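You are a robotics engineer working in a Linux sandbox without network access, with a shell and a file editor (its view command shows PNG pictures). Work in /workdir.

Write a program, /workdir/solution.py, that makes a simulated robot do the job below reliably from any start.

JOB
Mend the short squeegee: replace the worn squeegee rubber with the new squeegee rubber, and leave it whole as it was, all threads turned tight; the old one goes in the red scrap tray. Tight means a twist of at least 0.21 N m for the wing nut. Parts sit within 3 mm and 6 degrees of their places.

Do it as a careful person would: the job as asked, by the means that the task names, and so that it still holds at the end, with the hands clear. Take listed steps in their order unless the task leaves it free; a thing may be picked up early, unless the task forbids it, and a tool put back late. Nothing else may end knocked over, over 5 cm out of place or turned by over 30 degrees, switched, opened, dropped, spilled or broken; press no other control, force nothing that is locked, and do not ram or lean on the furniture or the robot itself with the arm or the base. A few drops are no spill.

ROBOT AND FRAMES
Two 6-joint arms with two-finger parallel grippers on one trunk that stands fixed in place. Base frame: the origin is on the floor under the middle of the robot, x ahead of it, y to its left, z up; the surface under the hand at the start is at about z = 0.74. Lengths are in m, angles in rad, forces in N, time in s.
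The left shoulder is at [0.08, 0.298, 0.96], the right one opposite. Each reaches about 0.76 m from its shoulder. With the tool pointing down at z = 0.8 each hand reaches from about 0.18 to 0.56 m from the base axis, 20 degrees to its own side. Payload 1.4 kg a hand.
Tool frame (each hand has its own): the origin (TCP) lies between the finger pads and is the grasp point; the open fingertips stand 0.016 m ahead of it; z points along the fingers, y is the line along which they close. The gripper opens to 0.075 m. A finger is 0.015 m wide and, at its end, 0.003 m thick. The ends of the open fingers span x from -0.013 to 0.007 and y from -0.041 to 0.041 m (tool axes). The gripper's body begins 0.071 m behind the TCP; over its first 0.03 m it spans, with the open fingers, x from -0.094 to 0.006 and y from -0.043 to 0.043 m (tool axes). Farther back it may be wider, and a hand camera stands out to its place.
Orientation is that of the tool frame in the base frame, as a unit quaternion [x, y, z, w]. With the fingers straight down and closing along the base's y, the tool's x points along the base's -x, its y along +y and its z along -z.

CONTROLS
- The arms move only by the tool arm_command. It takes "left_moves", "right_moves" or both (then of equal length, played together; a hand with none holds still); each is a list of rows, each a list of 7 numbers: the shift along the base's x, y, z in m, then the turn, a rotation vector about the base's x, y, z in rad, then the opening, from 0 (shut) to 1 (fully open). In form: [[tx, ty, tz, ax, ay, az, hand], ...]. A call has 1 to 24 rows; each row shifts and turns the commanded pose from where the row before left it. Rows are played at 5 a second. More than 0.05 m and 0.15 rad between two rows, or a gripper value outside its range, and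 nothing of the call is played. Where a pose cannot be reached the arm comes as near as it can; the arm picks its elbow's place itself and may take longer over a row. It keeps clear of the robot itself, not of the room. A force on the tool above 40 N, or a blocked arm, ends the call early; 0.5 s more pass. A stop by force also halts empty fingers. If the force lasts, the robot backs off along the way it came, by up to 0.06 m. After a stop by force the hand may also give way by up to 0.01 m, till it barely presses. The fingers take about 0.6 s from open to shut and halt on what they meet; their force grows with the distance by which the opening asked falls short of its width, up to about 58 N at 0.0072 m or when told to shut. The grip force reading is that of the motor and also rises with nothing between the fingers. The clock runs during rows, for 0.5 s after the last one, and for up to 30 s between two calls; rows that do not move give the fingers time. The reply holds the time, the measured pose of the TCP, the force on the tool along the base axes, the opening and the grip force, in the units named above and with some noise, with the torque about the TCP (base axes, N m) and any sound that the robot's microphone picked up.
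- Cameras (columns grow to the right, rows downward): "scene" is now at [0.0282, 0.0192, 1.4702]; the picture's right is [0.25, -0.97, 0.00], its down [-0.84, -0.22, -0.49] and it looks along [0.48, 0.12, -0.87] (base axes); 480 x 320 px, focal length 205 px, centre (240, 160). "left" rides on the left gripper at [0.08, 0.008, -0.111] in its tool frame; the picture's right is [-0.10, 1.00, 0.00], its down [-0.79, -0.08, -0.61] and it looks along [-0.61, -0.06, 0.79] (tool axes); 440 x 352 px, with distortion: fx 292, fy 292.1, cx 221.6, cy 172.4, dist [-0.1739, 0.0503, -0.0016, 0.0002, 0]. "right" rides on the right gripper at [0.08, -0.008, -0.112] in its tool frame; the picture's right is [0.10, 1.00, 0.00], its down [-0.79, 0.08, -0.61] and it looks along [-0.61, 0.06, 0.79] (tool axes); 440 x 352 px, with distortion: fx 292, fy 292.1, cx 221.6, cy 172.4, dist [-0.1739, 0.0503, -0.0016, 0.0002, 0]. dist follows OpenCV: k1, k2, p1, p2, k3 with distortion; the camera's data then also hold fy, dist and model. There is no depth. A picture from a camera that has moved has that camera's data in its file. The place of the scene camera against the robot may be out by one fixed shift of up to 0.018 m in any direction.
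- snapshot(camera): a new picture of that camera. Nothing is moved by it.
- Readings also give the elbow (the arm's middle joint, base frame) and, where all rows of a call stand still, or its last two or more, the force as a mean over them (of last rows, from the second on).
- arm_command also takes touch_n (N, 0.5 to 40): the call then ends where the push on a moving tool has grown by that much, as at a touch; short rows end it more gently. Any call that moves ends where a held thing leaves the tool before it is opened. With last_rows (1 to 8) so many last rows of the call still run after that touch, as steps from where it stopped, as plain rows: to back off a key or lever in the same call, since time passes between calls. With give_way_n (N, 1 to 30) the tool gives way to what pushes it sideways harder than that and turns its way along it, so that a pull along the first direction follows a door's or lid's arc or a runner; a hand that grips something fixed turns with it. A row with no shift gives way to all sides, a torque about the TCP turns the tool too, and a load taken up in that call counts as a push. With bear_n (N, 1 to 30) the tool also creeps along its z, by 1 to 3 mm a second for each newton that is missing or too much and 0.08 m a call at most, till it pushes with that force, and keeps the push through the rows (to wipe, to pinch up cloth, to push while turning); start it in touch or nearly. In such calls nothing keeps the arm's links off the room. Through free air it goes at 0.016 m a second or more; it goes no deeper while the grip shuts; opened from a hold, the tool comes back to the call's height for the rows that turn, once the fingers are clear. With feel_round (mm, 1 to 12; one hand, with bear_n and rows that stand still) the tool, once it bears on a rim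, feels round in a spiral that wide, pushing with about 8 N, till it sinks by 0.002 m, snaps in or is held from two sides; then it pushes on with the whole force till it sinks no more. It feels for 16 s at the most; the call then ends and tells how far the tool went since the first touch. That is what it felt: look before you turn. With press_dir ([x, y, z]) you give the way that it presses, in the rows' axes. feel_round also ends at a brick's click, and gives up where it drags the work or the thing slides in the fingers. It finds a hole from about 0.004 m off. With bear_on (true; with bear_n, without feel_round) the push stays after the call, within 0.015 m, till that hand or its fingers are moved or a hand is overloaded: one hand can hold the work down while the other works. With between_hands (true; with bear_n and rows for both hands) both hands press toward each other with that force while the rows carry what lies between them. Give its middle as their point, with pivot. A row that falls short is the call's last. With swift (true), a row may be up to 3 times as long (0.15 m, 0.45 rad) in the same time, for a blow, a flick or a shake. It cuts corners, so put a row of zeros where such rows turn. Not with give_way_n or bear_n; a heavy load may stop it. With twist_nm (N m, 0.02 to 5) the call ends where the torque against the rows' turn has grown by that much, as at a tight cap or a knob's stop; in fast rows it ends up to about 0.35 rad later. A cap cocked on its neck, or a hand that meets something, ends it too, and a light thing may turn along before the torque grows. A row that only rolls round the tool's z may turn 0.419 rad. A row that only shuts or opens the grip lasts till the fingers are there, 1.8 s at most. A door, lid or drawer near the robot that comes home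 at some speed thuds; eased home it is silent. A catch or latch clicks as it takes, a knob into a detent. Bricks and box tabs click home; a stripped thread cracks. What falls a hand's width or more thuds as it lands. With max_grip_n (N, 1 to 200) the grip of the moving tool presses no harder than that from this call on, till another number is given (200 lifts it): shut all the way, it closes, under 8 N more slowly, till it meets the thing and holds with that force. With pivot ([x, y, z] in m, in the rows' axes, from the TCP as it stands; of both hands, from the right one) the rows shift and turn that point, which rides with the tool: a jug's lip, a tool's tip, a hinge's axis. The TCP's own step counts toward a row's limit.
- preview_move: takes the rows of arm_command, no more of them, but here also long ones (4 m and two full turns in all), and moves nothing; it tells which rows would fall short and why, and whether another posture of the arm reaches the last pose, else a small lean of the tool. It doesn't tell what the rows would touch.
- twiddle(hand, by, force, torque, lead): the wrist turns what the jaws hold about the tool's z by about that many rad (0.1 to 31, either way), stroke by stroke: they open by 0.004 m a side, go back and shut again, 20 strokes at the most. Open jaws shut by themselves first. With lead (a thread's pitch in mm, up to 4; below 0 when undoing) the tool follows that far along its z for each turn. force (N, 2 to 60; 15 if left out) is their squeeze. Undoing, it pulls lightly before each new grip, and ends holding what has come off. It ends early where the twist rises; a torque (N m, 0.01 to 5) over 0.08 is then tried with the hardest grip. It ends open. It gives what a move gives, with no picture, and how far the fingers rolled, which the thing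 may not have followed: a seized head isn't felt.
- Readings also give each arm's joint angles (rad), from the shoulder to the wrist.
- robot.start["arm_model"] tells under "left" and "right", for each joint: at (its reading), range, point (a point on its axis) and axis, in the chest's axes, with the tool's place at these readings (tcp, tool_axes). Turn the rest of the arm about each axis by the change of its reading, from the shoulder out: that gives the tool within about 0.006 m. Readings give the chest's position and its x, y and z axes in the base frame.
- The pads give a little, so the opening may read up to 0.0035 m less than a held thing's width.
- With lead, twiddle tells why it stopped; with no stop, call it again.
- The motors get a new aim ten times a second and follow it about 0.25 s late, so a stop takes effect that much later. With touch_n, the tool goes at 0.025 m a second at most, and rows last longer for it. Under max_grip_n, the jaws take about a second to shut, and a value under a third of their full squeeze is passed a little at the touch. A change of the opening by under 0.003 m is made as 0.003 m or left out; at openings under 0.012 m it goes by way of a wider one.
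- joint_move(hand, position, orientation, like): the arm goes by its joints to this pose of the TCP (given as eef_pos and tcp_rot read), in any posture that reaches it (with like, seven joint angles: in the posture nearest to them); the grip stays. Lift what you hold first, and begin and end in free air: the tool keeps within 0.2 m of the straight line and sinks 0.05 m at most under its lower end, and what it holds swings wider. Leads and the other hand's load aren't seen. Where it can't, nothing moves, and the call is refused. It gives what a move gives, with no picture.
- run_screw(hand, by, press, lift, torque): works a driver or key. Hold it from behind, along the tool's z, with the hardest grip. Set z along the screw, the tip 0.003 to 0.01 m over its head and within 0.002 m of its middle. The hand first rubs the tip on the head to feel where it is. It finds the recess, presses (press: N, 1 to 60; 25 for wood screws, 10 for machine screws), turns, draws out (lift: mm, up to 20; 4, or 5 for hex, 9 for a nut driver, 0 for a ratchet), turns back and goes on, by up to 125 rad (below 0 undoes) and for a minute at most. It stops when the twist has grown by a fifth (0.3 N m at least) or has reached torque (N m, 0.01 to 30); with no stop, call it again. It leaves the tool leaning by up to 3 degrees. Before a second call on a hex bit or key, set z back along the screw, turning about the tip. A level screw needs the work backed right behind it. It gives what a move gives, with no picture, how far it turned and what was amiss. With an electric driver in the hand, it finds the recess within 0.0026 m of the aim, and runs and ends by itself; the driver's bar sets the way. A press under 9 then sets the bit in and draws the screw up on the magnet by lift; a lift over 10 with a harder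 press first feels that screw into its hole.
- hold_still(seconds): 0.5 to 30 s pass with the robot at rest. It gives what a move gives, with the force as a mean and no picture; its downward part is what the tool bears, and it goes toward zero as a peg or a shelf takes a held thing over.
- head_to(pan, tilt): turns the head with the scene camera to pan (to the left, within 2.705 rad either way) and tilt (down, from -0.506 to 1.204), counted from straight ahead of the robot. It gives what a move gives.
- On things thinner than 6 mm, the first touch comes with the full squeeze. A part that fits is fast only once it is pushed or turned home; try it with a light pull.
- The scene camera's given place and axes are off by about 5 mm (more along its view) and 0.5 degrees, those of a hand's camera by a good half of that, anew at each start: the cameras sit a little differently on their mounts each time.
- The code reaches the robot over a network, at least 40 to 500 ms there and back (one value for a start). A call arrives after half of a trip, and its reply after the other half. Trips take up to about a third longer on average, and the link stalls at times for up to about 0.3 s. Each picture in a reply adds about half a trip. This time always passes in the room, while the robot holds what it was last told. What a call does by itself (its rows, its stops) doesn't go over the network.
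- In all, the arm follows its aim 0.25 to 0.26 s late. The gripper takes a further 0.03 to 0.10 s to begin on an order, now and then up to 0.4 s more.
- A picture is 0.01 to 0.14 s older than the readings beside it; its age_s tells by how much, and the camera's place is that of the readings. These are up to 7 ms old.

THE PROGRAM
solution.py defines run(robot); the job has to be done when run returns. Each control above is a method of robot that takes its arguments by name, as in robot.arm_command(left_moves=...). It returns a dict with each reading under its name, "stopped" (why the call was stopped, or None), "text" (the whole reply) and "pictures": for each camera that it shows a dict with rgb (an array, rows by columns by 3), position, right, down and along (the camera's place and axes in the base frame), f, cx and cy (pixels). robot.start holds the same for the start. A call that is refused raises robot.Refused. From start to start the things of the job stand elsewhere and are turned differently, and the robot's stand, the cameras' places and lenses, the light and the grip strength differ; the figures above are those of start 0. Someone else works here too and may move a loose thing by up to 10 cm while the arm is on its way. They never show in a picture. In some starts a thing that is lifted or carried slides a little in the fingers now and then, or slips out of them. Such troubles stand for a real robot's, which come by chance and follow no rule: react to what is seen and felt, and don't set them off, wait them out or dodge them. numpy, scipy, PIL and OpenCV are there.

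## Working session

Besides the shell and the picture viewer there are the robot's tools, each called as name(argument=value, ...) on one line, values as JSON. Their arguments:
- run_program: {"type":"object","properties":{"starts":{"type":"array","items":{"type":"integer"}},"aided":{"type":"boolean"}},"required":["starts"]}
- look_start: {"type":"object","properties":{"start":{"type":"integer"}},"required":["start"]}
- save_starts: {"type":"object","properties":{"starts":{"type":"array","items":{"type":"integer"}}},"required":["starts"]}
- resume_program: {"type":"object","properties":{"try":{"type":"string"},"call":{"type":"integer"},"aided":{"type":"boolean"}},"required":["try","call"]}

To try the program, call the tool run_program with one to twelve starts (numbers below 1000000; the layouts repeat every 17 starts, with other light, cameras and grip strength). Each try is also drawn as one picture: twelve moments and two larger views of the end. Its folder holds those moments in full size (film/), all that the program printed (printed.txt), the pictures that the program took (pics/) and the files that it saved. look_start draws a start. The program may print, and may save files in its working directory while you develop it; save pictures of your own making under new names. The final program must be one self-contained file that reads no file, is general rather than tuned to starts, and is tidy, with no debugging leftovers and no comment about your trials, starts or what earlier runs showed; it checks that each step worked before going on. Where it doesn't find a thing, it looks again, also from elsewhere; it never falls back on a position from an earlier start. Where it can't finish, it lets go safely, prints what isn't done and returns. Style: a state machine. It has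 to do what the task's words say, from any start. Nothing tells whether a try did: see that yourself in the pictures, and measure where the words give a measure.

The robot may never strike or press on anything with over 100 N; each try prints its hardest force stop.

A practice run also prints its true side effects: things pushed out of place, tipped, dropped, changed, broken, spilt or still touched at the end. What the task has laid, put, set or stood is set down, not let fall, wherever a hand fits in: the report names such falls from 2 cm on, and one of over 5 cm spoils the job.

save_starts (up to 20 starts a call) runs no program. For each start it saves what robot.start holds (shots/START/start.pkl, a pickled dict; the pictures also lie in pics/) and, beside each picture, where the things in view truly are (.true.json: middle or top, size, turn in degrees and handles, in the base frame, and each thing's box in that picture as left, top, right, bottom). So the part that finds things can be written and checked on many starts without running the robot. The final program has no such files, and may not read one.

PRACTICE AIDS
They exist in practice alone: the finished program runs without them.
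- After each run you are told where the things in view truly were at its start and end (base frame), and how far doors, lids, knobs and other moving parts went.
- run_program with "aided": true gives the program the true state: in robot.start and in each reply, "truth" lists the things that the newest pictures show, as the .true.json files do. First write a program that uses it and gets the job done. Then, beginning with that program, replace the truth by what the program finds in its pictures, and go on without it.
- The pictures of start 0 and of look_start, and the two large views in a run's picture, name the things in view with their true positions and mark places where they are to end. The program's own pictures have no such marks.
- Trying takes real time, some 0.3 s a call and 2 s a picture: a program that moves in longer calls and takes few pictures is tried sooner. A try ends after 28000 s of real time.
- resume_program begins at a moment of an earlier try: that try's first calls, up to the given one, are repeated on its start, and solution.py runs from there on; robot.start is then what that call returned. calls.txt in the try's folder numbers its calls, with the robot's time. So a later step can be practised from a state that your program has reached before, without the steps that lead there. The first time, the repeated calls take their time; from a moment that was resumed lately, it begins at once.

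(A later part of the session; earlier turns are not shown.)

```bash
cd /workdir && ls && cat build.sh && cat devlib.py && wc -l src/*.py && cat src/a_base.py src/b_view.py
```

```text
__pycache__
build.sh
core.py
dev.py
devlib.py
kin.py
mont.py
my
pics
runs
shots
solution.py
src
start0
t_ba.py
t_fing.py
t_fing2.py
t_kin.py
t_map.py
t_tip.py
vis.py
#!/bin/bash
cd /workdir; cat src/[a-y]_*.py > core.py
import sys, pickle, time, traceback, builtins
sys.path.insert(0,'/workdir')
import numpy as np
np.set_printoptions(suppress=True,linewidth=170,precision=2)
import core
from core import *
_f=open('dev.txt','w')
def log(*a):
    _f.write(' '.join(str(x) for x in a)+'\n'); _f.flush()
core.print=log
class Spy:
    """Wraps the robot; logs calls."""
    def __init__(s,robot): s._r=robot; s.start=robot.start; s.Refused=robot.Refused; s.n=0; s.truth=None; s.clock=0
    def __getattr__(s,name):
        f=getattr(s._r,name)
        def g(**kw):
            r=f(**kw); s.n+=1
            if 'truth' in r and r['truth']: s.truth=r['truth']
            s.clock=r.get('clock',s.clock)
            return r
        return g
def things(robot,*names):
    return [(t['name'][:9],t['centre'],t['yaw'],t['tilt']) for t in (robot.truth or []) if 'centre' in t and any(n in t['name'] for n in names)]
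def show(tag,h):
    T=h.believed()
    log(f'[{h.robot.n}] {tag} t={h.robot.clock} bel',T[:3,3]*1e3,'yaw %.1f'%(yaw_of(T)/DEG),'F',h.force,'M',h.moment,'w',h.width,h.squeeze,h.reply['stopped'] or '',extra(h.reply))
def extra(r):
    skip=('left_','right_','chest','head','clock','stopped','text','truth','pictures','left joints','right joints')
    return {k:v for k,v in r.items() if not k.startswith(skip)} or ''
def strip(cell):
    for h in cell.hands: h.robot=None
    cell.robot=None
def save(cell,name='state.pkl'):
    r=cell.robot; strip(cell); pickle.dump(cell,open(name,'wb')); attach(cell,r); log('SAVED',name,'after call',r.n)
def attach(cell,robot):
    cell.robot=robot
    for h in cell.hands: h.robot=robot
def load(path,robot):
    cell=pickle.load(open(path,'rb')); attach(cell,robot); return cell
def guarded(f):
    def run(robot):
        try: f(Spy(robot))
        except Exception: log(traceback.format_exc()); print('EXC')
    return run
   94 src/a_base.py
  230 src/b_view.py
  173 src/c_board.py
  205 src/d_arm.py
  137 src/e_cell.py
  839 total
import cv2
import numpy as np
from scipy.optimize import least_squares
from scipy.spatial.transform import Rotation

# Work frame: origin on the board between the two studs, x toward the handle, y along the bar, z up.
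BOARD_TOP = 0.749
STUD_Y = 0.045
PLATE_TOP = 0.006
BAR_HALF = np.array([0.011, 0.08, 0.004])
RUBBER_HALF = np.array([0.0225, 0.08, 0.0045])
RUBBER_HOLE_X = 0.0115
BAR_TOP = PLATE_TOP + 2 * RUBBER_HALF[2] + 2 * BAR_HALF[2]
HOLDER_BOX = (np.array([-0.036, -0.092, 0.0]), np.array([0.068, 0.092, 0.036]))
FULL_OPEN = 0.075
TIP = 0.016
DEG = np.pi / 180


class Trouble(Exception):
    """A step did not work."""


# ---------------------------------------------------------------- geometry

def turn(w):
    return cv2.Rodrigues(np.asarray(w, float))[0]


def turn_of(R):
    return Rotation.from_matrix(R).as_rotvec()


def frame(p=(0, 0, 0), R=np.eye(3)):
    T = np.eye(4)
    T[:3, :3], T[:3, 3] = R, p
    return T


def twist(x):
    return frame(x[:3], turn(x[3:6]))


def flat_frame(x, y, z, yaw):
    return frame((x, y, z), turn((0, 0, yaw)))


def inv(T):
    return frame(-T[:3, :3].T @ T[:3, 3], T[:3, :3].T)


def apply(T, P):
    return np.asarray(P) @ T[:3, :3].T + T[:3, 3]


def gap(A, B):
    """Shift and turn, in the outer axes, that lead from pose B to pose A."""
    return np.r_[A[:3, 3] - B[:3, 3], turn_of(A[:3, :3] @ B[:3, :3].T)]


def nudged(T, d):
    return frame(T[:3, 3] + d[:3], turn(d[3:6]) @ T[:3, :3])


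def yaw_of(T):
    return np.arctan2(-T[0, 1], T[1, 1])


def wrap(angle, period=2 * np.pi):
    return (angle + period / 2) % period - period / 2


def tool_frame(pose):
    """A pose is (x, y, z, yaw, lean): the point between the fingertips, and the lean toward the camera."""
    R = turn((0, 0, pose[3])) @ turn((0, -pose[4], 0)) @ np.diag([-1.0, 1.0, -1.0])
    return frame(pose[:3], R)


def unit(v):
    return v / np.linalg.norm(v, axis=-1, keepdims=True)


def disk(r):
    return cv2.getStructuringElement(cv2.MORPH_ELLIPSE, (2 * r + 1, 2 * r + 1))


def ramp(x, lo, hi):
    return np.clip((x - lo) / (hi - lo), 0, 1).astype(np.float32)


def sample(image, uv):
    return cv2.remap(image, uv.astype(np.float32), None, cv2.INTER_LINEAR, borderMode=cv2.BORDER_REPLICATE)


# ---------------------------------------------------------------- pictures

class View:
    """A picture and the pose T of its camera."""

    def __init__(self, picture):
        self.rgb = np.asarray(picture["rgb"])
        self.h, self.w = self.rgb.shape[:2]
        self.f = np.array([picture["f"], picture.get("fy", picture["f"])], float)
        self.c = np.array([picture["cx"], picture["cy"]], float) - 0.5
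        self.dist = np.array(picture.get("dist", np.zeros(5)), float)
        axes = np.array([picture["right"], picture["down"], picture["along"]], float).T
        self.read = frame(picture["position"], Rotation.from_matrix(axes).as_matrix())
        self.T = self.read
        self.log = np.log(self.rgb.astype(np.float32) + 8)
        soft = cv2.GaussianBlur(self.log, (0, 0), 0.8)
        self.warmth = soft[..., 0] - soft[..., 2]
        self.greenness = soft[..., 1] - (soft[..., 0] + soft[..., 2]) / 2
        self.lightness = soft.mean(2)
        self.tone = None
        self.wood = None

    @property
    def eye(self):
        return self.T[:3, 3]

    def lens(self, Q):
        z = np.maximum(Q[..., 2], 1e-3)
        x, y = Q[..., 0] / z, Q[..., 1] / z
        k1, k2, p1, p2, k3 = self.dist.tolist()
        r2 = np.minimum(x * x + y * y, 2.5)
        k = 1 + r2 * (k1 + r2 * (k2 + r2 * k3))
        u = x * k + 2 * p1 * x * y + p2 * (r2 + 2 * x * x)
        v = y * k + p1 * (r2 + 2 * y * y) + 2 * p2 * x * y
        (fx, fy), (cx, cy) = self.f.tolist(), self.c.tolist()
        return np.stack([u * fx + cx, v * fy + cy], -1)

    def pixels(self, P):
        return self.lens((np.asarray(P) - self.eye) @ self.T[:3, :3])

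    def inside(self, uv, margin=0):
        return (uv >= margin).all(-1) & (uv < np.array([self.w, self.h]) - 1 - margin).all(-1)

    def rays(self, uv):
        K = np.array([[self.f[0], 0, self.c[0]], [0, self.f[1], self.c[1]], [0, 0, 1]])
        n = cv2.undistortPointsIter(np.asarray(uv, float).reshape(-1, 1, 2), K, self.dist, None, None,
                                    (cv2.TERM_CRITERIA_COUNT, 20, 0)).reshape(-1, 2)
        return np.c_[n, np.ones(len(n))] @ self.T[:3, :3].T

    def hit(self, uv, z=0.0):
        d = self.rays(uv)
        return self.eye + d * ((z - self.eye[2]) / d[:, 2])[:, None]

    def grid(self, plane, shape, step):
        """Pixels of a grid that starts at the origin of the frame plane and runs along its x and y."""
        M = (inv(self.T) @ plane).astype(np.float32)
        i = np.arange(shape[0], dtype=np.float32)[:, None, None] * step
        j = np.arange(shape[1], dtype=np.float32)[None, :, None] * step
        return self.lens(M[:3, 3] + i * M[:3, 0] + j * M[:3, 1]).astype(np.float32)

    def slide(self, P):
        """How the board points P under fixed pixels move when the camera is nudged."""
        d = P - self.eye
        J = np.concatenate([np.tile(np.eye(3), (len(d), 1, 1)), np.cross(d[:, None], np.eye(3))], 2)
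        return J[:, :2] - (d[:, :2] / d[:, 2:])[:, :, None] * J[:, 2:]

    def cover(self, T, lo, hi):
        """Mask of the box from lo to hi in the frame T."""
        axes = [np.linspace(a, b, n) for a, b, n in zip(lo, hi, (5, 7, 2))]
        uv = self.pixels(apply(T, np.stack(np.meshgrid(*axes), -1).reshape(-1, 3)))
        mask = np.zeros((self.h, self.w), np.uint8)
        cv2.fillConvexPoly(mask, cv2.convexHull(np.clip(uv, -2000, 2000).round().astype(np.int32)), 1)
        return mask

    def tone_at(self, P):
        """The typical colour of the picture at the points P."""
        uv = self.pixels(P)
        u, v = uv[self.inside(uv)].round().astype(int).T
        lit = self.lightness[v, u] > np.percentile(self.lightness[v, u], 80) - 0.5
        return np.array([np.median(c[v, u][lit]) for c in (self.warmth, self.greenness, self.lightness)])

    def mark_wood(self, margin=0.0):
        """Marks the bare board with its specks."""
        warm, green, light = self.tone
        m = (abs(self.warmth - warm) < 0.17) & (abs(self.greenness - green) < 0.07) & (self.lightness > light - 0.9)
        m = cv2.morphologyEx(m.astype(np.uint8), cv2.MORPH_OPEN, disk(2))
        _, label, stats, _ = cv2.connectedComponentsWithStats(1 - m, connectivity=4)
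        speck = stats[:, cv2.CC_STAT_AREA] < 700
        speck[0] = True
        grow = np.array([margin, margin, 0])
        m = speck[label].astype(np.uint8) * (1 - self.cover(np.eye(4), HOLDER_BOX[0] - grow, HOLDER_BOX[1] + grow))
        m[[0, -1]] = m[:, [0, -1]] = 0
        self.wood = cv2.erode(m, disk(3))

    def colour(self, name):
        """How much each pixel has that colour, from 0 to 1, judged against the board's tone."""
        warm, green, light = (c - t for c, t in zip((self.warmth, self.greenness, self.lightness), self.tone))
        if name == "dark":
            return ramp(light, -0.55, -1.0) * ramp(warm, 0.35, 0.1) * ramp(green, 0.25, 0.1)
        if name == "green":
            return ramp(green, 0.15, 0.4)
        if name == "red":
            return ramp(green, -0.2, -0.38) * ramp(warm, 0.2, 0.5)
        return ramp(warm, 0.2, 0.45) * ramp(green, -0.25, -0.12)


def find_pattern(view, z, centre, reach, yaws, patches, step=0.002):
    """Finds a flat pattern at the height z. A patch is (colour, weight, x from, x to, half length).

    Returns its frame and how well it fits, 1 at best."""
    rim = int(np.ceil(max(max(abs(p[2]), abs(p[3]), p[4]) for p in patches) / step)) + 1
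    n = int(reach / step) + rim
    colours = {p[0]: view.colour(p[0]) for p in patches}
    best = (-np.inf, None)
    for yaw in yaws:
        plane = flat_frame(centre[0], centre[1], z, yaw) @ frame((-n * step, -n * step, 0))
        uv = view.grid(plane, (2 * n + 1, 2 * n + 1), step)
        sums = {k: cv2.integral(cv2.remap(c, uv, None, cv2.INTER_LINEAR)) for k, c in colours.items()}
        m, fit = 2 * (n - rim) + 1, 0
        for name, weight, x0, x1, half in patches:
            a, b, c, d = (rim + int(round(e / step + 0.5 + 1e-6)) for e in (x0, x1, -half, half))
            S = sums[name]
            total = S[b:b + m, d:d + m] - S[a:a + m, d:d + m] - S[b:b + m, c:c + m] + S[a:a + m, c:c + m]
            fit = fit + weight * total / ((b - a) * (d - c))
        i, j = np.unravel_index(np.argmax(fit), fit.shape)
        if fit[i, j] > best[0]:
            best = (fit[i, j], plane @ frame(((i + rim) * step, (j + rim) * step, 0)))
    return best[1], best[0]


def slab_pattern(colour, half, border=0.008):
    """A rectangle of one colour with none of it round about."""
    x, y = half[:2]
    ratio = (x + border) * (y + border) / (x * y)
    return [(colour, 1 + 0.5 / (ratio - 1), -x, x, y), (colour, -0.5 * ratio / (ratio - 1), -x - border, x + border, y + border)]


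SQUEEGEE_PATTERN = [("dark", 0.4, -0.011, 0.011, 0.08), ("orange", 0.5, -0.034, -0.011, 0.08),
                    ("orange", 0.4, 0.035, 0.059, 0.08), ("orange", -0.3, -0.011, 0.03, 0.08),
                    ("orange", -0.6, -0.06, 0.085, 0.12), ("dark", -0.5, -0.06, 0.085, 0.12)]


def box_outline(eye, half, step=0.003):
    """Points along the outline of a box about the origin as seen from eye, with directions and inner points."""
    points, along = [], []
    for k in range(3):
        a, b = (i for i in range(3) if i != k)
        for sa in (-1, 1):
            for sb in (-1, 1):
                if (sa * eye[a] > half[a]) != (sb * eye[b] > half[b]):
                    q = np.zeros((max(2, int(2 * half[k] / step)), 3))
                    q[:, k] = np.linspace(-1, 1, len(q)) * (half[k] - 0.002)
                    q[:, a], q[:, b] = sa * half[a], sb * half[b]
                    points.append(q)
                    along.append(np.tile(np.eye(3)[k], (len(q), 1)))
    points, along = np.vstack(points), np.vstack(along)
    return points, along, points * along


def finger_outline(width):
    """The same for the two fingertips, from the point between them, in the tool's axes."""
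    edges = [((5.8, 0.7, 0), (5.8, 1.9, 0), 3), ((5.8, 2.9, -2), (5.8, 5.5, -16), 12),
             ((3.8, 0, 0), (-3.9, 0, 0), 7), ((-7.6, 0, -2), (-23.1, 0.4, -20), 12)]
    points = np.vstack([np.linspace(a, b, n) for a, b, n in edges]) / 1000 + (0, width / 2 + 0.0003, 0)
    along = np.vstack([np.tile(unit(np.subtract(b, a)), (n, 1)) for a, b, n in edges])
    inner = np.tile((0, width / 2 + 0.002, -0.01), (len(points), 1))
    return tuple(np.vstack([a, a * (1, -1, 1)]) for a in (points, along, inner))


def outline_pixels(view, T, outline):
    """Pixels and outward normals of an outline that is given in the frame T."""
    points, along, inner = outline
    uv = view.pixels(apply(T, points))
    normal = unit((view.pixels(apply(T, points + along * 1e-4)) - uv)[:, ::-1] * (1, -1))
    return uv, normal * np.sign(((uv - view.pixels(apply(T, inner))) * normal).sum(1))[:, None]


def find_edges(image, uv, normal, reach, least):
    """Along each normal, the place where the image falls most steeply."""
    d = np.arange(-reach - 1.5, reach + 1.6, 0.5)
    side = normal[:, ::-1] * (1, -1)
    profile = sum(sample(image, (uv + side * k)[:, None] + normal[:, None] * d[:, None]) for k in (-1, 0, 1)) / 3
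    fall, d = (profile[:, :-4] - profile[:, 4:]) / 2, d[2:-2]
    k = np.argmax(fall[:, 1:-1] * (1 - 0.4 * (d[1:-1] / (reach + 1)) ** 2), 1) + 1
    a, b, c = (fall[np.arange(len(k)), k + i] for i in (-1, 0, 1))
    offset = d[k] + 0.5 * np.clip((a - c) / np.minimum(2 * (a - 2 * b + c), -1e-9), -1, 1)
    return uv + normal * offset[:, None], (b > least) & (b >= a) & (b >= c)


def fit_outline(shots, place, spread, reaches, least=4.0):
    """Fits an outline to the edges in pictures.

    A shot is (view, image that is high inside the outline, outline as a function of the frame, hidden
    pixels or None); place gives the frame from parameters that are expected within spread of zero.
    Returns the parameters and the share of the outline in view that was found."""
    x = np.zeros(len(spread) + 1)
    for reach in reaches:
        seen, expected = [], 0
        for view, image, shape, hidden in shots:
            outline = shape(place(x))
            uv, normal = outline_pixels(view, place(x), outline)
            visible = view.inside(uv, 3)
            if hidden is not None:
                visible &= sample(hidden, uv[None])[0] == 0
            edge, ok = find_edges(image, uv, normal, reach, least)
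            ok &= visible
            expected += visible.sum()
            seen.append((view, outline[0][ok], edge[ok], normal[ok]))

        def misses(y):
            T = place(y)
            return np.concatenate([((v.pixels(apply(T, P)) - e) * n).sum(1) + y[-1] for v, P, e, n in seen])

        scale, prior = max(0.3, reach / 8), np.r_[spread, 0.3]
        for _ in range(4):
            r = misses(x)
            J = np.stack([(misses(x + e) - r) / 1e-3 for e in np.diag(prior) * 1e-3], 1)
            w = 1 / (1 + (r / scale) ** 2) / (2 * scale) ** 2
            x = x - prior * np.linalg.solve((J.T * w) @ J + np.eye(len(x)), (J.T * w) @ r + x / prior)
    return x[:-1], (abs(misses(x)) < 0.8).sum() / max(expected, 20)


def box_shape(view, half):
    return lambda T: box_outline(apply(inv(T), view.eye), half)


def darkness(view):
    return -np.minimum(view.rgb[..., 0], 130).astype(np.float32)
```

```bash
cd /workdir && cat src/c_board.py src/d_arm.py
```

```text
# ---------------------------------------------------------------- the board as a landmark

class Board:
    """A top view of the board's grain and specks, made from the hands' pictures; it tells where a camera is."""
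    STEP, BLOCK, BLOCKS = 0.0007, 16, (30, 74)
    CORNER = np.array([-0.2, -0.41, 0.0])

    def __init__(self):
        self.views = []
        self.map = None
        i, j = np.meshgrid(*((np.arange(n) + 0.5) * self.BLOCK - 0.5 for n in self.BLOCKS), indexing="ij")
        self.centres = self.CORNER + np.stack([i, j, 0 * i], -1) * self.STEP

    def top_view(self, view):
        """The fine pattern of the wood in a picture, where it is valid, and its first block; or None."""
        uv = view.pixels(self.centres)
        seen = (cv2.remap(view.wood, uv.astype(np.float32), None, cv2.INTER_NEAREST) > 0)
        seen &= np.linalg.norm(self.centres - view.eye, axis=-1) < 0.45
        if not seen.any():
            return None
        at = np.argwhere(seen)
        lo, hi = np.maximum(at.min(0) - 1, 0), np.minimum(at.max(0) + 2, self.BLOCKS)
        uv = view.grid(frame(self.CORNER + np.r_[lo, 0] * self.BLOCK * self.STEP), (hi - lo) * self.BLOCK, self.STEP)
        mask = cv2.remap(view.wood, uv, None, cv2.INTER_NEAREST).astype(np.float32)
        image = cv2.remap(view.log, uv, None, cv2.INTER_LINEAR) * mask[..., None]
        fine, broad = (cv2.GaussianBlur(image, (0, 0), s) / np.maximum(cv2.GaussianBlur(mask, (0, 0), s), 1e-3)[..., None]
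                       for s in (1.3, 4.0))
        return (fine - broad) * mask[..., None], cv2.erode(mask, disk(3)), lo

    def shifts(self, A, B):
        """Block by block, the normal equations for the shift between two top views; or None."""
        if A is None or B is None:
            return None
        lo = np.maximum(A[2], B[2])
        size = np.minimum(*(X[2] + np.array(X[1].shape) // self.BLOCK for X in (A, B))) - lo
        if size.min() < 1:
            return None
        cut_a, cut_b = (tuple(slice(s * self.BLOCK, (s + n) * self.BLOCK) for s, n in zip(lo - X[2], size)) for X in (A, B))
        mask, a, b = A[1][cut_a] * B[1][cut_b], A[0][cut_a], B[0][cut_b]
        if mask.sum() < 2000:
            return None

        def mean(X):
            X = X[..., 0] + X[..., 1] + X[..., 2] if X.ndim == 3 else X
            return cv2.resize(X * mask, size[::-1].tolist(), interpolation=cv2.INTER_AREA).astype(float)

        filled, aa, bb = mean(mask), mean(a * a), mean(b * b)
        likeness = mean(a * b) / np.sqrt(aa * bb + 1e-14)
        ka, kb = (np.kron((e + 1e-7) ** -0.5, np.ones((self.BLOCK,) * 2)).astype(np.float32)[..., None] for e in (aa, bb))
        gx, gy = ((cv2.Sobel(a, -1, *d) * ka + cv2.Sobel(b, -1, *d) * kb) / 16 for d in ((0, 1), (1, 0)))
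        diff, ok = a * ka - b * kb, (filled > 0.3) & (likeness > 0.55)
        if ok.sum() < 8:
            return None
        weight, xy = (filled * 6 / (1.02 - likeness))[ok, None], mean(gx * gy)
        H = np.stack([mean(gx * gx), xy, xy, mean(gy * gy)], -1)[ok] * weight / self.STEP ** 2
        r = np.stack([mean(gx * diff), mean(gy * diff)], -1)[ok] * weight / self.STEP
        return self.centres[tuple((np.argwhere(ok) + lo).T)], H.reshape(-1, 2, 2), r, ok.sum() / (filled > 0.3).sum()

    @staticmethod
    def solve(terms, spread, pull):
        """Robust least squares over terms (columns, J, H, r), with a prior toward pull."""
        x = np.zeros(len(spread))
        for _ in range(4):
            A, g = np.diag(spread ** -2.0), pull / spread ** 2
            for columns, J, H, r in terms:
                e = r - np.einsum("nab,nb->na", H, J @ x[columns])
                miss = (e * np.linalg.solve(H + 1e3 * np.eye(2), e[..., None])[..., 0]).sum(1)
                Jw = J / (1 + miss / (2 * np.median(miss) + 1))[:, None, None]
                A[np.ix_(columns, columns)] += np.einsum("nai,naj->ij", Jw, H @ J)
                g[columns] += np.einsum("nai,na->i", Jw, r)
            x = np.linalg.solve(A, g)
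        return x

    def draw(self):
        shape = tuple(n * self.BLOCK for n in self.BLOCKS)
        total, weights = np.zeros(shape + (3,), np.float32), np.zeros(shape, np.float32)
        for view in self.views:
            image, mask, lo = self.top_view(view)
            blocks = tuple(slice(s, s + n // self.BLOCK) for s, n in zip(lo, mask.shape))
            cut = tuple(slice(s.start * self.BLOCK, s.stop * self.BLOCK) for s in blocks)
            d = np.linalg.norm(self.centres[blocks] - view.eye, axis=-1)
            sharp = cv2.resize(((view.eye[2] / d) ** 2 * (0.25 / d) ** 4).astype(np.float32), mask.shape[::-1])
            weight = sharp * mask * cv2.blur(mask, (9, 9))
            total[cut] += image * weight[..., None]
            weights[cut] += weight
        self.map = total / np.maximum(weights, 1e-9)[..., None], (weights > 0).astype(np.float32), np.zeros(2, int)

    def match_specks(self, view, reach):
        """Corrects the camera's pose roughly, from specks that are sought within reach."""
        top = self.top_view(view)
        if top is None:
            return
        image, mask, known, known_mask = (cv2.resize(X, None, fx=0.5, fy=0.5, interpolation=cv2.INTER_AREA)
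                                          for X in (top[0] * top[1][..., None], top[1], *self.map[:2]))
        lo, pad, h = top[2] * self.BLOCK // 2, int(reach / self.STEP / 2) + 1, 8
        known = cv2.copyMakeBorder(known, pad, pad, pad, pad, cv2.BORDER_CONSTANT, value=0)
        corner = cv2.cornerMinEigenVal(image.mean(2), 7) * (cv2.blur(mask, (9, 9)) > 0.9) * (cv2.blur(mask, (17, 17)) > 0.7)
        corner *= known_mask[lo[0]:lo[0] + mask.shape[0], lo[1]:lo[1] + mask.shape[1]] > 0.5
        corner[:h] = corner[-h - 1:] = corner[:, :h] = corner[:, -h - 1:] = 0
        peaks = np.argwhere((corner == cv2.dilate(corner, disk(6))) & (corner > 0))
        pairs = []
        for i, j in sorted(peaks.tolist(), key=lambda p: -corner[p[0], p[1]])[:60]:
            patch, (a, b) = image[i - h:i + h + 1, j - h:j + h + 1], lo + (i, j)
            window = known[a - h:a + h + 1 + 2 * pad, b - h:b + h + 1 + 2 * pad]
            energy = cv2.boxFilter((window ** 2).sum(2), -1, (2 * h + 1,) * 2, normalize=False)[h:-h, h:-h]
            own = (patch ** 2).sum()
            fit = cv2.matchTemplate(window, patch, cv2.TM_CCORR) / np.sqrt(np.maximum(energy, 0.3 * own) * own)
            _, best, _, (db, da) = cv2.minMaxLoc(fit)
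            if best > 0.55:
                pairs.append(((a, b, -0.25), (a + da - pad, b + db - pad, -0.25)))
        if len(pairs) < 6:
            return
        here, there = self.CORNER + (np.array(pairs).transpose(1, 0, 2) * 2 + 0.5) * self.STEP
        _, agree = cv2.estimateAffine2D(here[:, :2] * 1e3, there[:, :2] * 1e3, ransacReprojThreshold=1.5 + reach * 80)
        if agree is None or agree.sum() < 6:
            return
        weight, uv, moved = agree[:, 0].astype(float), view.pixels(here), np.zeros(6)
        firm = np.repeat([2 / reach, 0.5 / reach], 3) ** 2
        for k in range(8):
            P = view.hit(uv)
            miss, J = (there - P)[:, :2] / 0.001, view.slide(P) / 0.001
            if k > 1:
                weight = 1 / (1 + (miss ** 2).sum(1) / 2) ** 2
            d = np.linalg.solve(np.einsum("n,nai,naj->ij", weight, J, J) + np.diag(firm),
                                np.einsum("n,nai,na->i", weight, J, miss) - moved * firm)
            view.T, moved = nudged(view.T, d), moved + d

    def locate(self, view, reach):
        """Finds the camera's pose from a guess that is good to about reach. Tells whether it did."""
        for r in (reach, 0.008) if reach > 0.012 else (reach,):
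            view.mark_wood(0.002 + r / 4)
            self.match_specks(view, r)
        view.mark_wood(0.002)
        moved = np.zeros(6)
        for _ in range(10):
            found = self.shifts(self.top_view(view), self.map)
            if found is None:
                return False
            J = view.slide(found[0])
            d = self.solve([(np.arange(6), J, *found[1:3])], np.repeat([0.003, 0.015], 3), -moved)
            view.T, moved = nudged(view.T, d), moved + d
            if abs(J @ d).mean() < 1.5e-5:
                break
        view.quality = len(found[0]), found[3]
        return len(found[0]) >= 30 and found[3] > 0.6

    def adjust(self, rounds):
        """Makes the poses of all the map's pictures agree with each other."""
        n = len(self.views)
        for _ in range(rounds if n > 1 else 0):
            tops, terms = [self.top_view(v) for v in self.views], []
            for a in range(n):
                for b in range(a):
                    found = self.shifts(tops[a], tops[b])
                    if found is not None:
                        J = np.concatenate([self.views[a].slide(found[0]), -self.views[b].slide(found[0])], 2)
                        terms.append((np.r_[6 * a:6 * a + 6, 6 * b:6 * b + 6], J, *found[1:3]))
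            x = self.solve(terms, np.tile(np.repeat([0.01, 0.05], 3), n), np.zeros(6 * n)).reshape(n, 6)
            for view, d in zip(self.views, x):
                view.T = nudged(view.T, d)
            if abs(x[:, :3]).max() < 1e-4:
                break
        self.draw()

    def rebase(self, origin, scale=1.0):
        """Makes the frame origin the work frame, and scale the unit of length."""
        for view in self.views:
            view.T = inv(origin) @ view.T
            view.T[:3, 3] /= scale
            view.mark_wood(0.002)
        self.draw()


# ---------------------------------------------------------------- the arms

class Chain:
    """The joints of one arm; its tool frames lie between the fingertips."""

    def __init__(self, model, chest):
        self.used = [i for i, axis in enumerate(model["axis"]) if np.linalg.norm(axis) > 0.5]
        self.at = np.array(model["at"])[self.used]
        self.range = np.array(model["range"])[self.used]
        self.points = apply(chest, np.array(model["point"])[self.used])
        self.axes = unit(np.array(model["axis"], float)[self.used]) @ chest[:3, :3].T
        axes = Rotation.from_matrix(np.array(model["tool_axes"]).T).as_matrix()
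        self.tool = chest @ frame(model["tcp"], axes) @ frame((0, 0, TIP))

    def forward(self, q):
        T, axes, points = np.eye(4), [], []
        for axis, point, angle in zip(self.axes, self.points, q - self.at):
            axes.append(T[:3, :3] @ axis)
            points.append(apply(T, point))
            R = turn(axis * angle)
            T = T @ frame(point - R @ point, R)
        T = T @ self.tool
        return T, np.c_[np.cross(axes, T[:3, 3] - points), axes].T

    def inverse(self, T, q):
        """The joint angles for T, from the guess q, and whether they reach it."""
        for _ in range(40):
            now, J = self.forward(q)
            e = gap(T, now)
            if abs(e).max() < 2e-5:
                return q, True
            step = np.linalg.solve(J.T @ J + 2e-6 * np.eye(6), J.T @ e)
            q = q + step * min(1.0, 0.4 / abs(step).max())
            q[2] = max(q[2], 0.05)
        return q, False


class Hand:
    """One arm. It learns from its pictures how its true poses differ from its readings."""
    # Joint offsets, sag of three joints, the work frame's place, the tool's seat against its camera.
    SPREAD = np.r_[[0.04] * 6, [0.04] * 3, [0.02] * 3, 0.004, 0.004, 0.06, [0.0008] * 3, [0.005] * 3]

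    def __init__(self, robot, side):
        self.robot, self.side = robot, side
        self.sign = 1 if side == "left" else -1
        start = robot.start
        self.chain = Chain(start["arm_model"][side], frame(start["chest position"], np.array(start["chest axes"]).T))
        self.note(start)
        self.opening = self.width
        self.aim = self.read
        self.work = frame((0, 0, -BOARD_TOP))
        self.mount = inv(self.read) @ View(start["pictures"][side]).read
        self.camera_shift = np.eye(4)
        self.errors = np.zeros(len(self.SPREAD))
        self.trim = np.zeros(6)
        self.sights = []
        self.tone = None
        self.pose = None
        self.take_pose()

    def note(self, reply):
        def value(name):
            return reply[f"{self.side}_{name}"]

        self.reply = reply
        self.read = frame(value("eef_pos"), Rotation.from_quat(value("tcp_rot")).as_matrix()) @ frame((0, 0, TIP))
        self.q = np.array(value("joint angles"))[self.chain.used]
        self.width, self.squeeze = value("width"), value("gripper_force")
        self.force = np.array(reply.get(f"{self.side}_mean force", value("ft_force")))
        self.moment = np.array(value("moment"))

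    # -- readings and true poses

    def bend(self, J):
        return self.errors[:6] + np.r_[0, self.errors[6:9] * J[2, 1:4], 0, 0]

    def model(self, read, q):
        """The true pose at a reading, and its derivative by the errors."""
        plain, J = self.chain.forward(q)
        bent, K = self.chain.forward(q + self.bend(J))
        outer = twist(self.errors[9:15]) @ self.work
        T = outer @ bent @ inv(plain) @ read @ twist(self.errors[15:])
        K = np.kron(np.eye(2), outer[:3, :3]) @ K
        lever = np.eye(6)
        lever[:3, 3:] = np.cross(T[:3, 3], np.eye(3))
        return T, np.c_[K, K[:, 1:4] * J[2, 1:4], lever, np.kron(np.eye(2), T[:3, :3])]

    def reading_for(self, T, q):
        """The reading at which the tool truly is at T, its joint angles, and whether the arm gets there."""
        bent = inv(twist(self.errors[9:15]) @ self.work) @ T @ inv(twist(self.errors[15:]))
        q, reached = self.chain.inverse(bent, q)
        now, J = self.chain.forward(q)
        q = q - self.bend(J)
        return self.chain.forward(q)[0] @ inv(now) @ bent, q, reached

    def believed(self):
        return self.model(self.read, self.q)[0]

    def learn(self, rounds=2):
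        noise = np.repeat([0.001, 0.003], 3)
        for _ in range(rounds):
            A, g = np.diag(self.SPREAD ** -2.0), -self.errors / self.SPREAD ** 2
            for k, (view, q) in enumerate(self.sights):
                T, J = self.model(view.read @ inv(self.mount), q)
                e = gap(self.tool_in(view), T) / noise
                J = J / noise[:, None]
                weight = 1 / (1 + e @ e / 30) if k < len(self.sights) - 1 and len(self.sights) > 8 else 1.0
                A, g = A + weight * J.T @ J, g + weight * J.T @ e
            self.errors = self.errors + np.linalg.solve(A, g)

    def tool_in(self, view):
        return view.T @ inv(self.mount) @ self.camera_shift

    def picture(self):
        """A picture, with the camera's pose as the readings suggest it."""
        view = View(self.robot.snapshot(camera=self.side)["pictures"][self.side])
        view.T = self.model(view.read @ inv(self.mount), self.q)[0] @ inv(self.camera_shift) @ self.mount
        view.tone = self.tone
        return view

    def calibrate_camera(self, view):
        """Finds where the fingertips are before the camera. Tells whether it did."""
        saved, outline = view.T, finger_outline(self.width)
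        view.T = self.mount
        image = -np.minimum(view.rgb.max(2), 130).astype(np.float32)
        uv, normal = outline_pixels(view, np.eye(4), outline)
        steps = np.stack(np.meshgrid(*[np.arange(-20, 21)] * 2), -1).reshape(-1, 1, 2)
        contrast = sample(image, uv + steps - 2 * normal) - sample(image, uv + steps + 2 * normal)
        best = steps[np.argmax(np.clip(contrast, -30, 30).sum(1)), 0]
        guess = frame(self.mount[:3, :2] @ (best / view.f) * inv(self.mount)[2, 3])
        x, share = fit_outline([(view, image, lambda T: outline, None)], lambda y: guess @ twist(y),
                               np.repeat([0.004, 0.004], 3), (5, 3, 2, 2))
        view.T = saved
        if share > 0.75:
            self.camera_shift = guess @ twist(x)
        return share > 0.75

    def guess_joints(self, pose):
        shoulder = apply(self.work, self.chain.points[0])
        bearing = np.arctan2(pose[1] - shoulder[1], pose[0] - shoulder[0])
        return np.array([-self.sign * (bearing - yaw_of(self.work)), 0.7, 1.3, 1.1, np.pi / 2, self.sign * (pose[3] - bearing)])

    def margin(self, pose):
        """How far the joints stay from their limits and the elbow from straight; below zero, out of reach."""
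        _, q, reached = self.reading_for(tool_frame(pose), self.guess_joints(pose))
        spare = np.minimum(q - self.chain.range[:, 0], self.chain.range[:, 1] - q) - 0.05
        return min(spare.min(), (spare[2] - 0.1) / 4) if reached else -1.0

    # -- moving

    def take_pose(self):
        """Goes on from where the tool is."""
        T = self.believed()
        near = self.sign * self.q[5] - self.sign * self.q[0] + yaw_of(self.work)
        yaw = near + wrap(yaw_of(T) - near)
        lean = np.arctan2(T[:2, 2] @ (np.cos(yaw), np.sin(yaw)), -T[2, 2])
        self.pose, self.aim, self.trim = np.r_[T[:3, 3], yaw, lean], self.read, np.zeros(6)

    def send(self, rows, **options):
        """Plays rows. Returns why they ended early, or None."""
        for k in range(0, len(rows), 24):
            self.note(self.robot.arm_command(**{f"{self.side}_moves": np.asarray(rows[k:k + 24]).tolist()}, **options))
            why = self.reply["stopped"] or ("out of reach" if "out of reach" in self.reply["text"] else None)
            if why:
                self.take_pose()
                return why
        return None

    def rows_to(self, pose, trim, pace, spin):
        delta, q, rows = pose - self.pose, self.q, []
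        n = int(np.ceil(max(np.linalg.norm(delta[:3]) / pace, np.linalg.norm(delta[3:]) / spin, 1)))
        aims = [self.reading_for(nudged(tool_frame(self.pose), self.trim), q)[0]]
        for s in np.arange(1, n + 1) / n:
            aim, q, _ = self.reading_for(nudged(tool_frame(self.pose + s * delta), self.trim + s * (trim - self.trim)), q)
            aims.append(aim)
        tcp = [aim @ frame((0, 0, -TIP)) for aim in aims]
        lag = gap(tcp[0], self.aim @ frame((0, 0, -TIP)))
        last = self.aim @ frame((0, 0, -TIP))
        for k in range(1, n + 1):
            target = nudged(tcp[k], -lag * (1 - k / n))
            step = gap(target, last)
            parts = int(np.ceil(max(np.linalg.norm(step[:3]) / 0.049, np.linalg.norm(step[3:]) / max(0.149, spin * 1.04), 1)))
            rows += [np.r_[step / parts, min(1.0, self.opening / FULL_OPEN)]] * parts
            last = target
        self.pose, self.trim, self.aim = pose, trim, aims[-1]
        return rows

    def move(self, *poses, trim=None, pace=0.035, spin=0.14, rest=0, **options):
        """Goes through the poses in straight lines. Returns why it ended early, or None."""
        rows = []
        for pose in poses:
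            rows += self.rows_to(np.array(pose, float), self.trim if trim is None else trim, pace, spin)
        rows += [np.r_[np.zeros(6), rows[-1][6]]] * rest
        if spin > 0.15:
            options["swift"] = True
        return self.send(rows, **options)

    def jaws(self, opening, **options):
        self.opening = opening
        return self.send([np.r_[np.zeros(6), min(1.0, opening / FULL_OPEN)]], **options)

    def shifted(self, x=0.0, y=0.0, z=0.0, yaw=0.0):
        return self.pose + (x, y, z, yaw, 0)
```

```bash
cd /workdir && cat src/e_cell.py && cat solution.py && ls runs && cat mont.py
```

```text
# ---------------------------------------------------------------- the workplace

class Cell:
    """The two hands, the board's map, and looking."""

    def __init__(self, robot):
        self.robot = robot
        self.hands = [Hand(robot, "left"), Hand(robot, "right")]
        self.board = Board()

    def other(self, hand):
        return self.hands[hand is self.hands[0]]

    def park(self, hand):
        """Takes a hand up and aside."""
        p = apply(twist(hand.errors[9:15]) @ hand.work, (0.24, 0.36 * hand.sign, BOARD_TOP + 0.19))
        up = hand.pose.copy()
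        up[2] = max(up[2], 0.1)
        hand.move(up, (*p, yaw_of(hand.work), 0), trim=np.zeros(6), pace=0.045)

    def find_squeegee_from_afar(self):
        """Sets the work frame roughly, from the head's camera."""
        for head in (None, (0.0, 1.0), (0.35, 0.95), (-0.35, 0.95), (0.0, 0.7)):
            if head:
                self.robot.head_to(pan=head[0], tilt=head[1])
            view = View(self.robot.snapshot(camera="scene")["pictures"]["scene"])
            view.T = frame((0, 0, -BOARD_TOP)) @ view.read
            ground = np.stack(np.meshgrid(np.linspace(0.2, 0.65, 40), np.linspace(-0.4, 0.4, 60), 0), -1).reshape(-1, 3)
            uv = view.pixels(ground)
            ground, (u, v) = ground[view.inside(uv)], uv[view.inside(uv)].round().astype(int).T
            bright = view.lightness[v, u] > np.percentile(view.lightness[v, u], 60) - 0.3
            warm = view.warmth[v, u] > np.percentile(view.warmth[v, u][bright], 10) + 0.2
            if (bright & warm).sum() < 50:
                continue
            view.tone = view.tone_at(ground[bright & warm])
            T, fit = find_pattern(view, BAR_TOP, (0.42, 0.0), 0.35, np.arange(-45, 46, 3) * DEG, SQUEEGEE_PATTERN, 0.003)
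            print(f"head camera: squeegee at {T[:2, 3].round(3)}, fit {fit:.2f}")
            if fit > 0.3:
                for hand in self.hands:
                    hand.work = inv(frame((0, 0, BOARD_TOP - BAR_TOP)) @ T)
                    hand.take_pose()
                return
        raise Trouble("the squeegee was not found")

    def rebase(self, origin, scale=1.0):
        self.board.rebase(origin, scale)
        for hand in self.hands:
            hand.work = inv(origin) @ hand.work
            hand.learn(3)
            hand.take_pose()

    def centre_on_bar(self, reaches):
        """Ties the work frame and its scale to the clamp bar as it lies on the studs."""
        views = [v for v in self.board.views if v.inside(v.pixels([(0, -0.03, BAR_TOP), (0, 0.03, BAR_TOP)])).any()]

        def place(x):
            return flat_frame(x[0], x[1], 0, x[2]) @ np.diag([1 + x[3]] * 3 + [1]) @ frame((0, 0, BAR_TOP - BAR_HALF[2]))

        shots = [(v, darkness(v), box_shape(v, BAR_HALF), v.fingers) for v in views]
        x, share = fit_outline(shots, place, (0.004, 0.004, 0.03, 0.03), reaches)
        print(f"bar: off by {(x[:2] * 1000).round(1)} mm, {x[2] / DEG:.2f} degrees, scale {x[3] * 100:.2f} %, share {share:.2f}")
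        if share < 0.4:
            raise Trouble("the clamp bar was not made out")
        self.rebase(flat_frame(x[0], x[1], 0, x[2]), 1 + x[3])

    def finger_mask(self, hand, view):
        T, mask = hand.tool_in(view), np.zeros((view.h, view.w), np.uint8)
        for s in (-1, 1):
            for (z0, back0, thick0), (z1, back1, thick1) in (((0.001, -0.007, 0.004), (-0.02, -0.025, 0.008)),
                                                             ((-0.02, -0.025, 0.008), (-0.07, -0.07, 0.03))):
                P = [(x, s * (hand.width / 2 + y), z) for z, back, thick in ((z0, back0, thick0), (z1, back1, thick1))
                     for x in (back, 0.007) for y in (-0.0005, thick)]
                cv2.fillConvexPoly(mask, cv2.convexHull(view.pixels(apply(T, P)).round().astype(np.int32)), 1)
        mask[int(view.pixels(apply(T, (0.007, 0, -0.058)))[1]):] = 1
        return cv2.dilate(mask, disk(2))

    def within_reach(self, hand, pose):
        """The pose, drawn toward the shoulder as far as needed."""
        pose, shoulder = np.array(pose, float), apply(hand.work, hand.chain.points[0])
        for _ in range(20):
            if hand.margin(pose) > 0.03:
                break
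            pose[:2] += 0.015 * unit(shoulder[:2] - pose[:2])
        return pose

    def survey(self):
        """Maps the board with both hands' cameras, and learns the arms' errors on the way."""
        front = np.stack(np.meshgrid(np.linspace(-0.14, -0.05, 20), np.linspace(-0.3, 0.3, 60), 0), -1).reshape(-1, 3)
        first = max(self.hands, key=lambda h: h.margin((-0.06, 0, 0.15, 0, 0)))
        for hand in (first, self.other(first)):
            s, calibrated = hand.sign, False
            for k, (x, y, z, yaw) in enumerate([(-0.07, 0.03, 0.15, 0), (-0.07, 0.1, 0.14, -40), (-0.03, 0.06, 0.11, -90),
                                                (-0.05, 0.2, 0.12, -80), (-0.07, 0.24, 0.13, 0), (-0.01, 0.14, 0.08, 30),
                                                (-0.085, 0.08, 0.07, 0), (-0.085, 0.0, 0.07, -90)]):
                hand.move(self.within_reach(hand, (x, s * y, z, s * yaw * DEG, 0)), rest=1)
                view = hand.picture()
                if hand.tone is None:
                    view.tone = hand.tone = view.tone_at(front)
                if k >= 6 and not calibrated:
                    calibrated = hand.calibrate_camera(view)
                view.fingers = self.finger_mask(hand, view)
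                if not self.board.views:
                    T, fit = find_pattern(view, BAR_TOP, (0, 0), 0.07, np.arange(-12, 12.1, 1) * DEG, SQUEEGEE_PATTERN, 0.001)
                    print(f"hand camera: squeegee at {T[:2, 3].round(3)}, fit {fit:.2f}")
                    if fit < 0.3:
                        continue
                    view.T = inv(frame((0, 0, -BAR_TOP)) @ T) @ view.T
                    view.mark_wood(0.006)
                elif not self.board.locate(view, 0.06 if len(hand.sights) < 3 else 0.025):
                    print("survey: picture not placed", hand.side, k)
                    continue
                self.board.views.append(view)
                hand.sights.append((view, hand.q))
                self.board.adjust(3 if len(self.board.views) < 5 else 0)
                if len(self.board.views) == 3:
                    self.centre_on_bar((12, 8, 5, 3, 2))
                hand.learn(3)
            if not calibrated or len(hand.sights) < 5:
                raise Trouble(f"the {hand.side} hand could not find its bearings")
            if hand is first:
                self.park(hand)
        self.board.adjust(4)
        self.centre_on_bar((4, 2, 2))

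    def look(self, hand):
        """A picture with its true pose, or None where the board does not tell it."""
        view = hand.picture()
        guess = view.T
        for reach in (0.008, 0.02):
            view.T = guess
            if self.board.locate(view, reach) and np.linalg.norm(gap(view.T, guess) * np.repeat([1, 0.2], 3)) < 0.015:
                view.fingers = self.finger_mask(hand, view)
                view.tool = hand.tool_in(view)
                return view
        return None


import sys; sys.path.insert(0,'/workdir')
from devlib import *
@guarded
def run(robot):
    c=Cell(robot)
    for h in c.hands: c.park(h)
    c.find_squeegee_from_afar()
    t=time.process_time()
    c.survey()
    log('cpu',time.process_time()-t,robot.clock)
    for h in c.hands:
        log(h.side,'shift',h.camera_shift[:3,3]*1e3,'dq',h.errors[:6]/DEG,'sag',h.errors[6:9]*100,'origin',inv(twist(h.errors[9:15])@h.work)[:3,3]*1e3,h.errors[15:18]*1e3)
        for v,q in h.sights: log('   ',gap(h.tool_in(v),h.model(v.read@inv(h.mount),q)[0])*np.repeat([1e3,1/DEG],3),getattr(v,'quality',''))
    cv2.imwrite('map.png',np.clip(128+c.board.map[0][::-1,::-1,::-1]*600,0,255).astype(np.uint8))
    for h in c.hands: c.park(h)
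    save(c)
002_start1
003_start0
004_start0
005_start0
005_start1
005_start3
005_start4
006_start0
006_start1
import sys
from PIL import Image, ImageDraw
def mont(files,out,cols=3,sc=1.5,crop=None):
    ims=[Image.open(f).convert('RGB') for f in files]
    if crop: ims=[i.crop(crop) for i in ims]
    w=int(max(i.width for i in ims)*sc); h=int(max(i.height for i in ims)*sc)
    rows=(len(ims)+cols-1)//cols
    W=Image.new('RGB',(w*cols,h*rows))
    for k,(i,f) in enumerate(zip(ims,files)):
        i=i.resize((int(i.width*sc),int(i.height*sc)),Image.BICUBIC)
        ImageDraw.Draw(i).text((3,3),f.split('/')[-1],fill=(255,0,255))
        W.paste(i,(w*(k%cols),h*(k//cols)))
    W.save(out)
if __name__=='__main__':
    out=sys.argv[1]; cols=int(sys.argv[2]); sc=float(sys.argv[3]); fs=sys.argv[4:]; crop=None
    if fs[0].startswith('crop='): crop=tuple(int(x) for x in fs[0][5:].split(',')); fs=fs[1:]
    mont(fs,out,cols,sc,crop)
```

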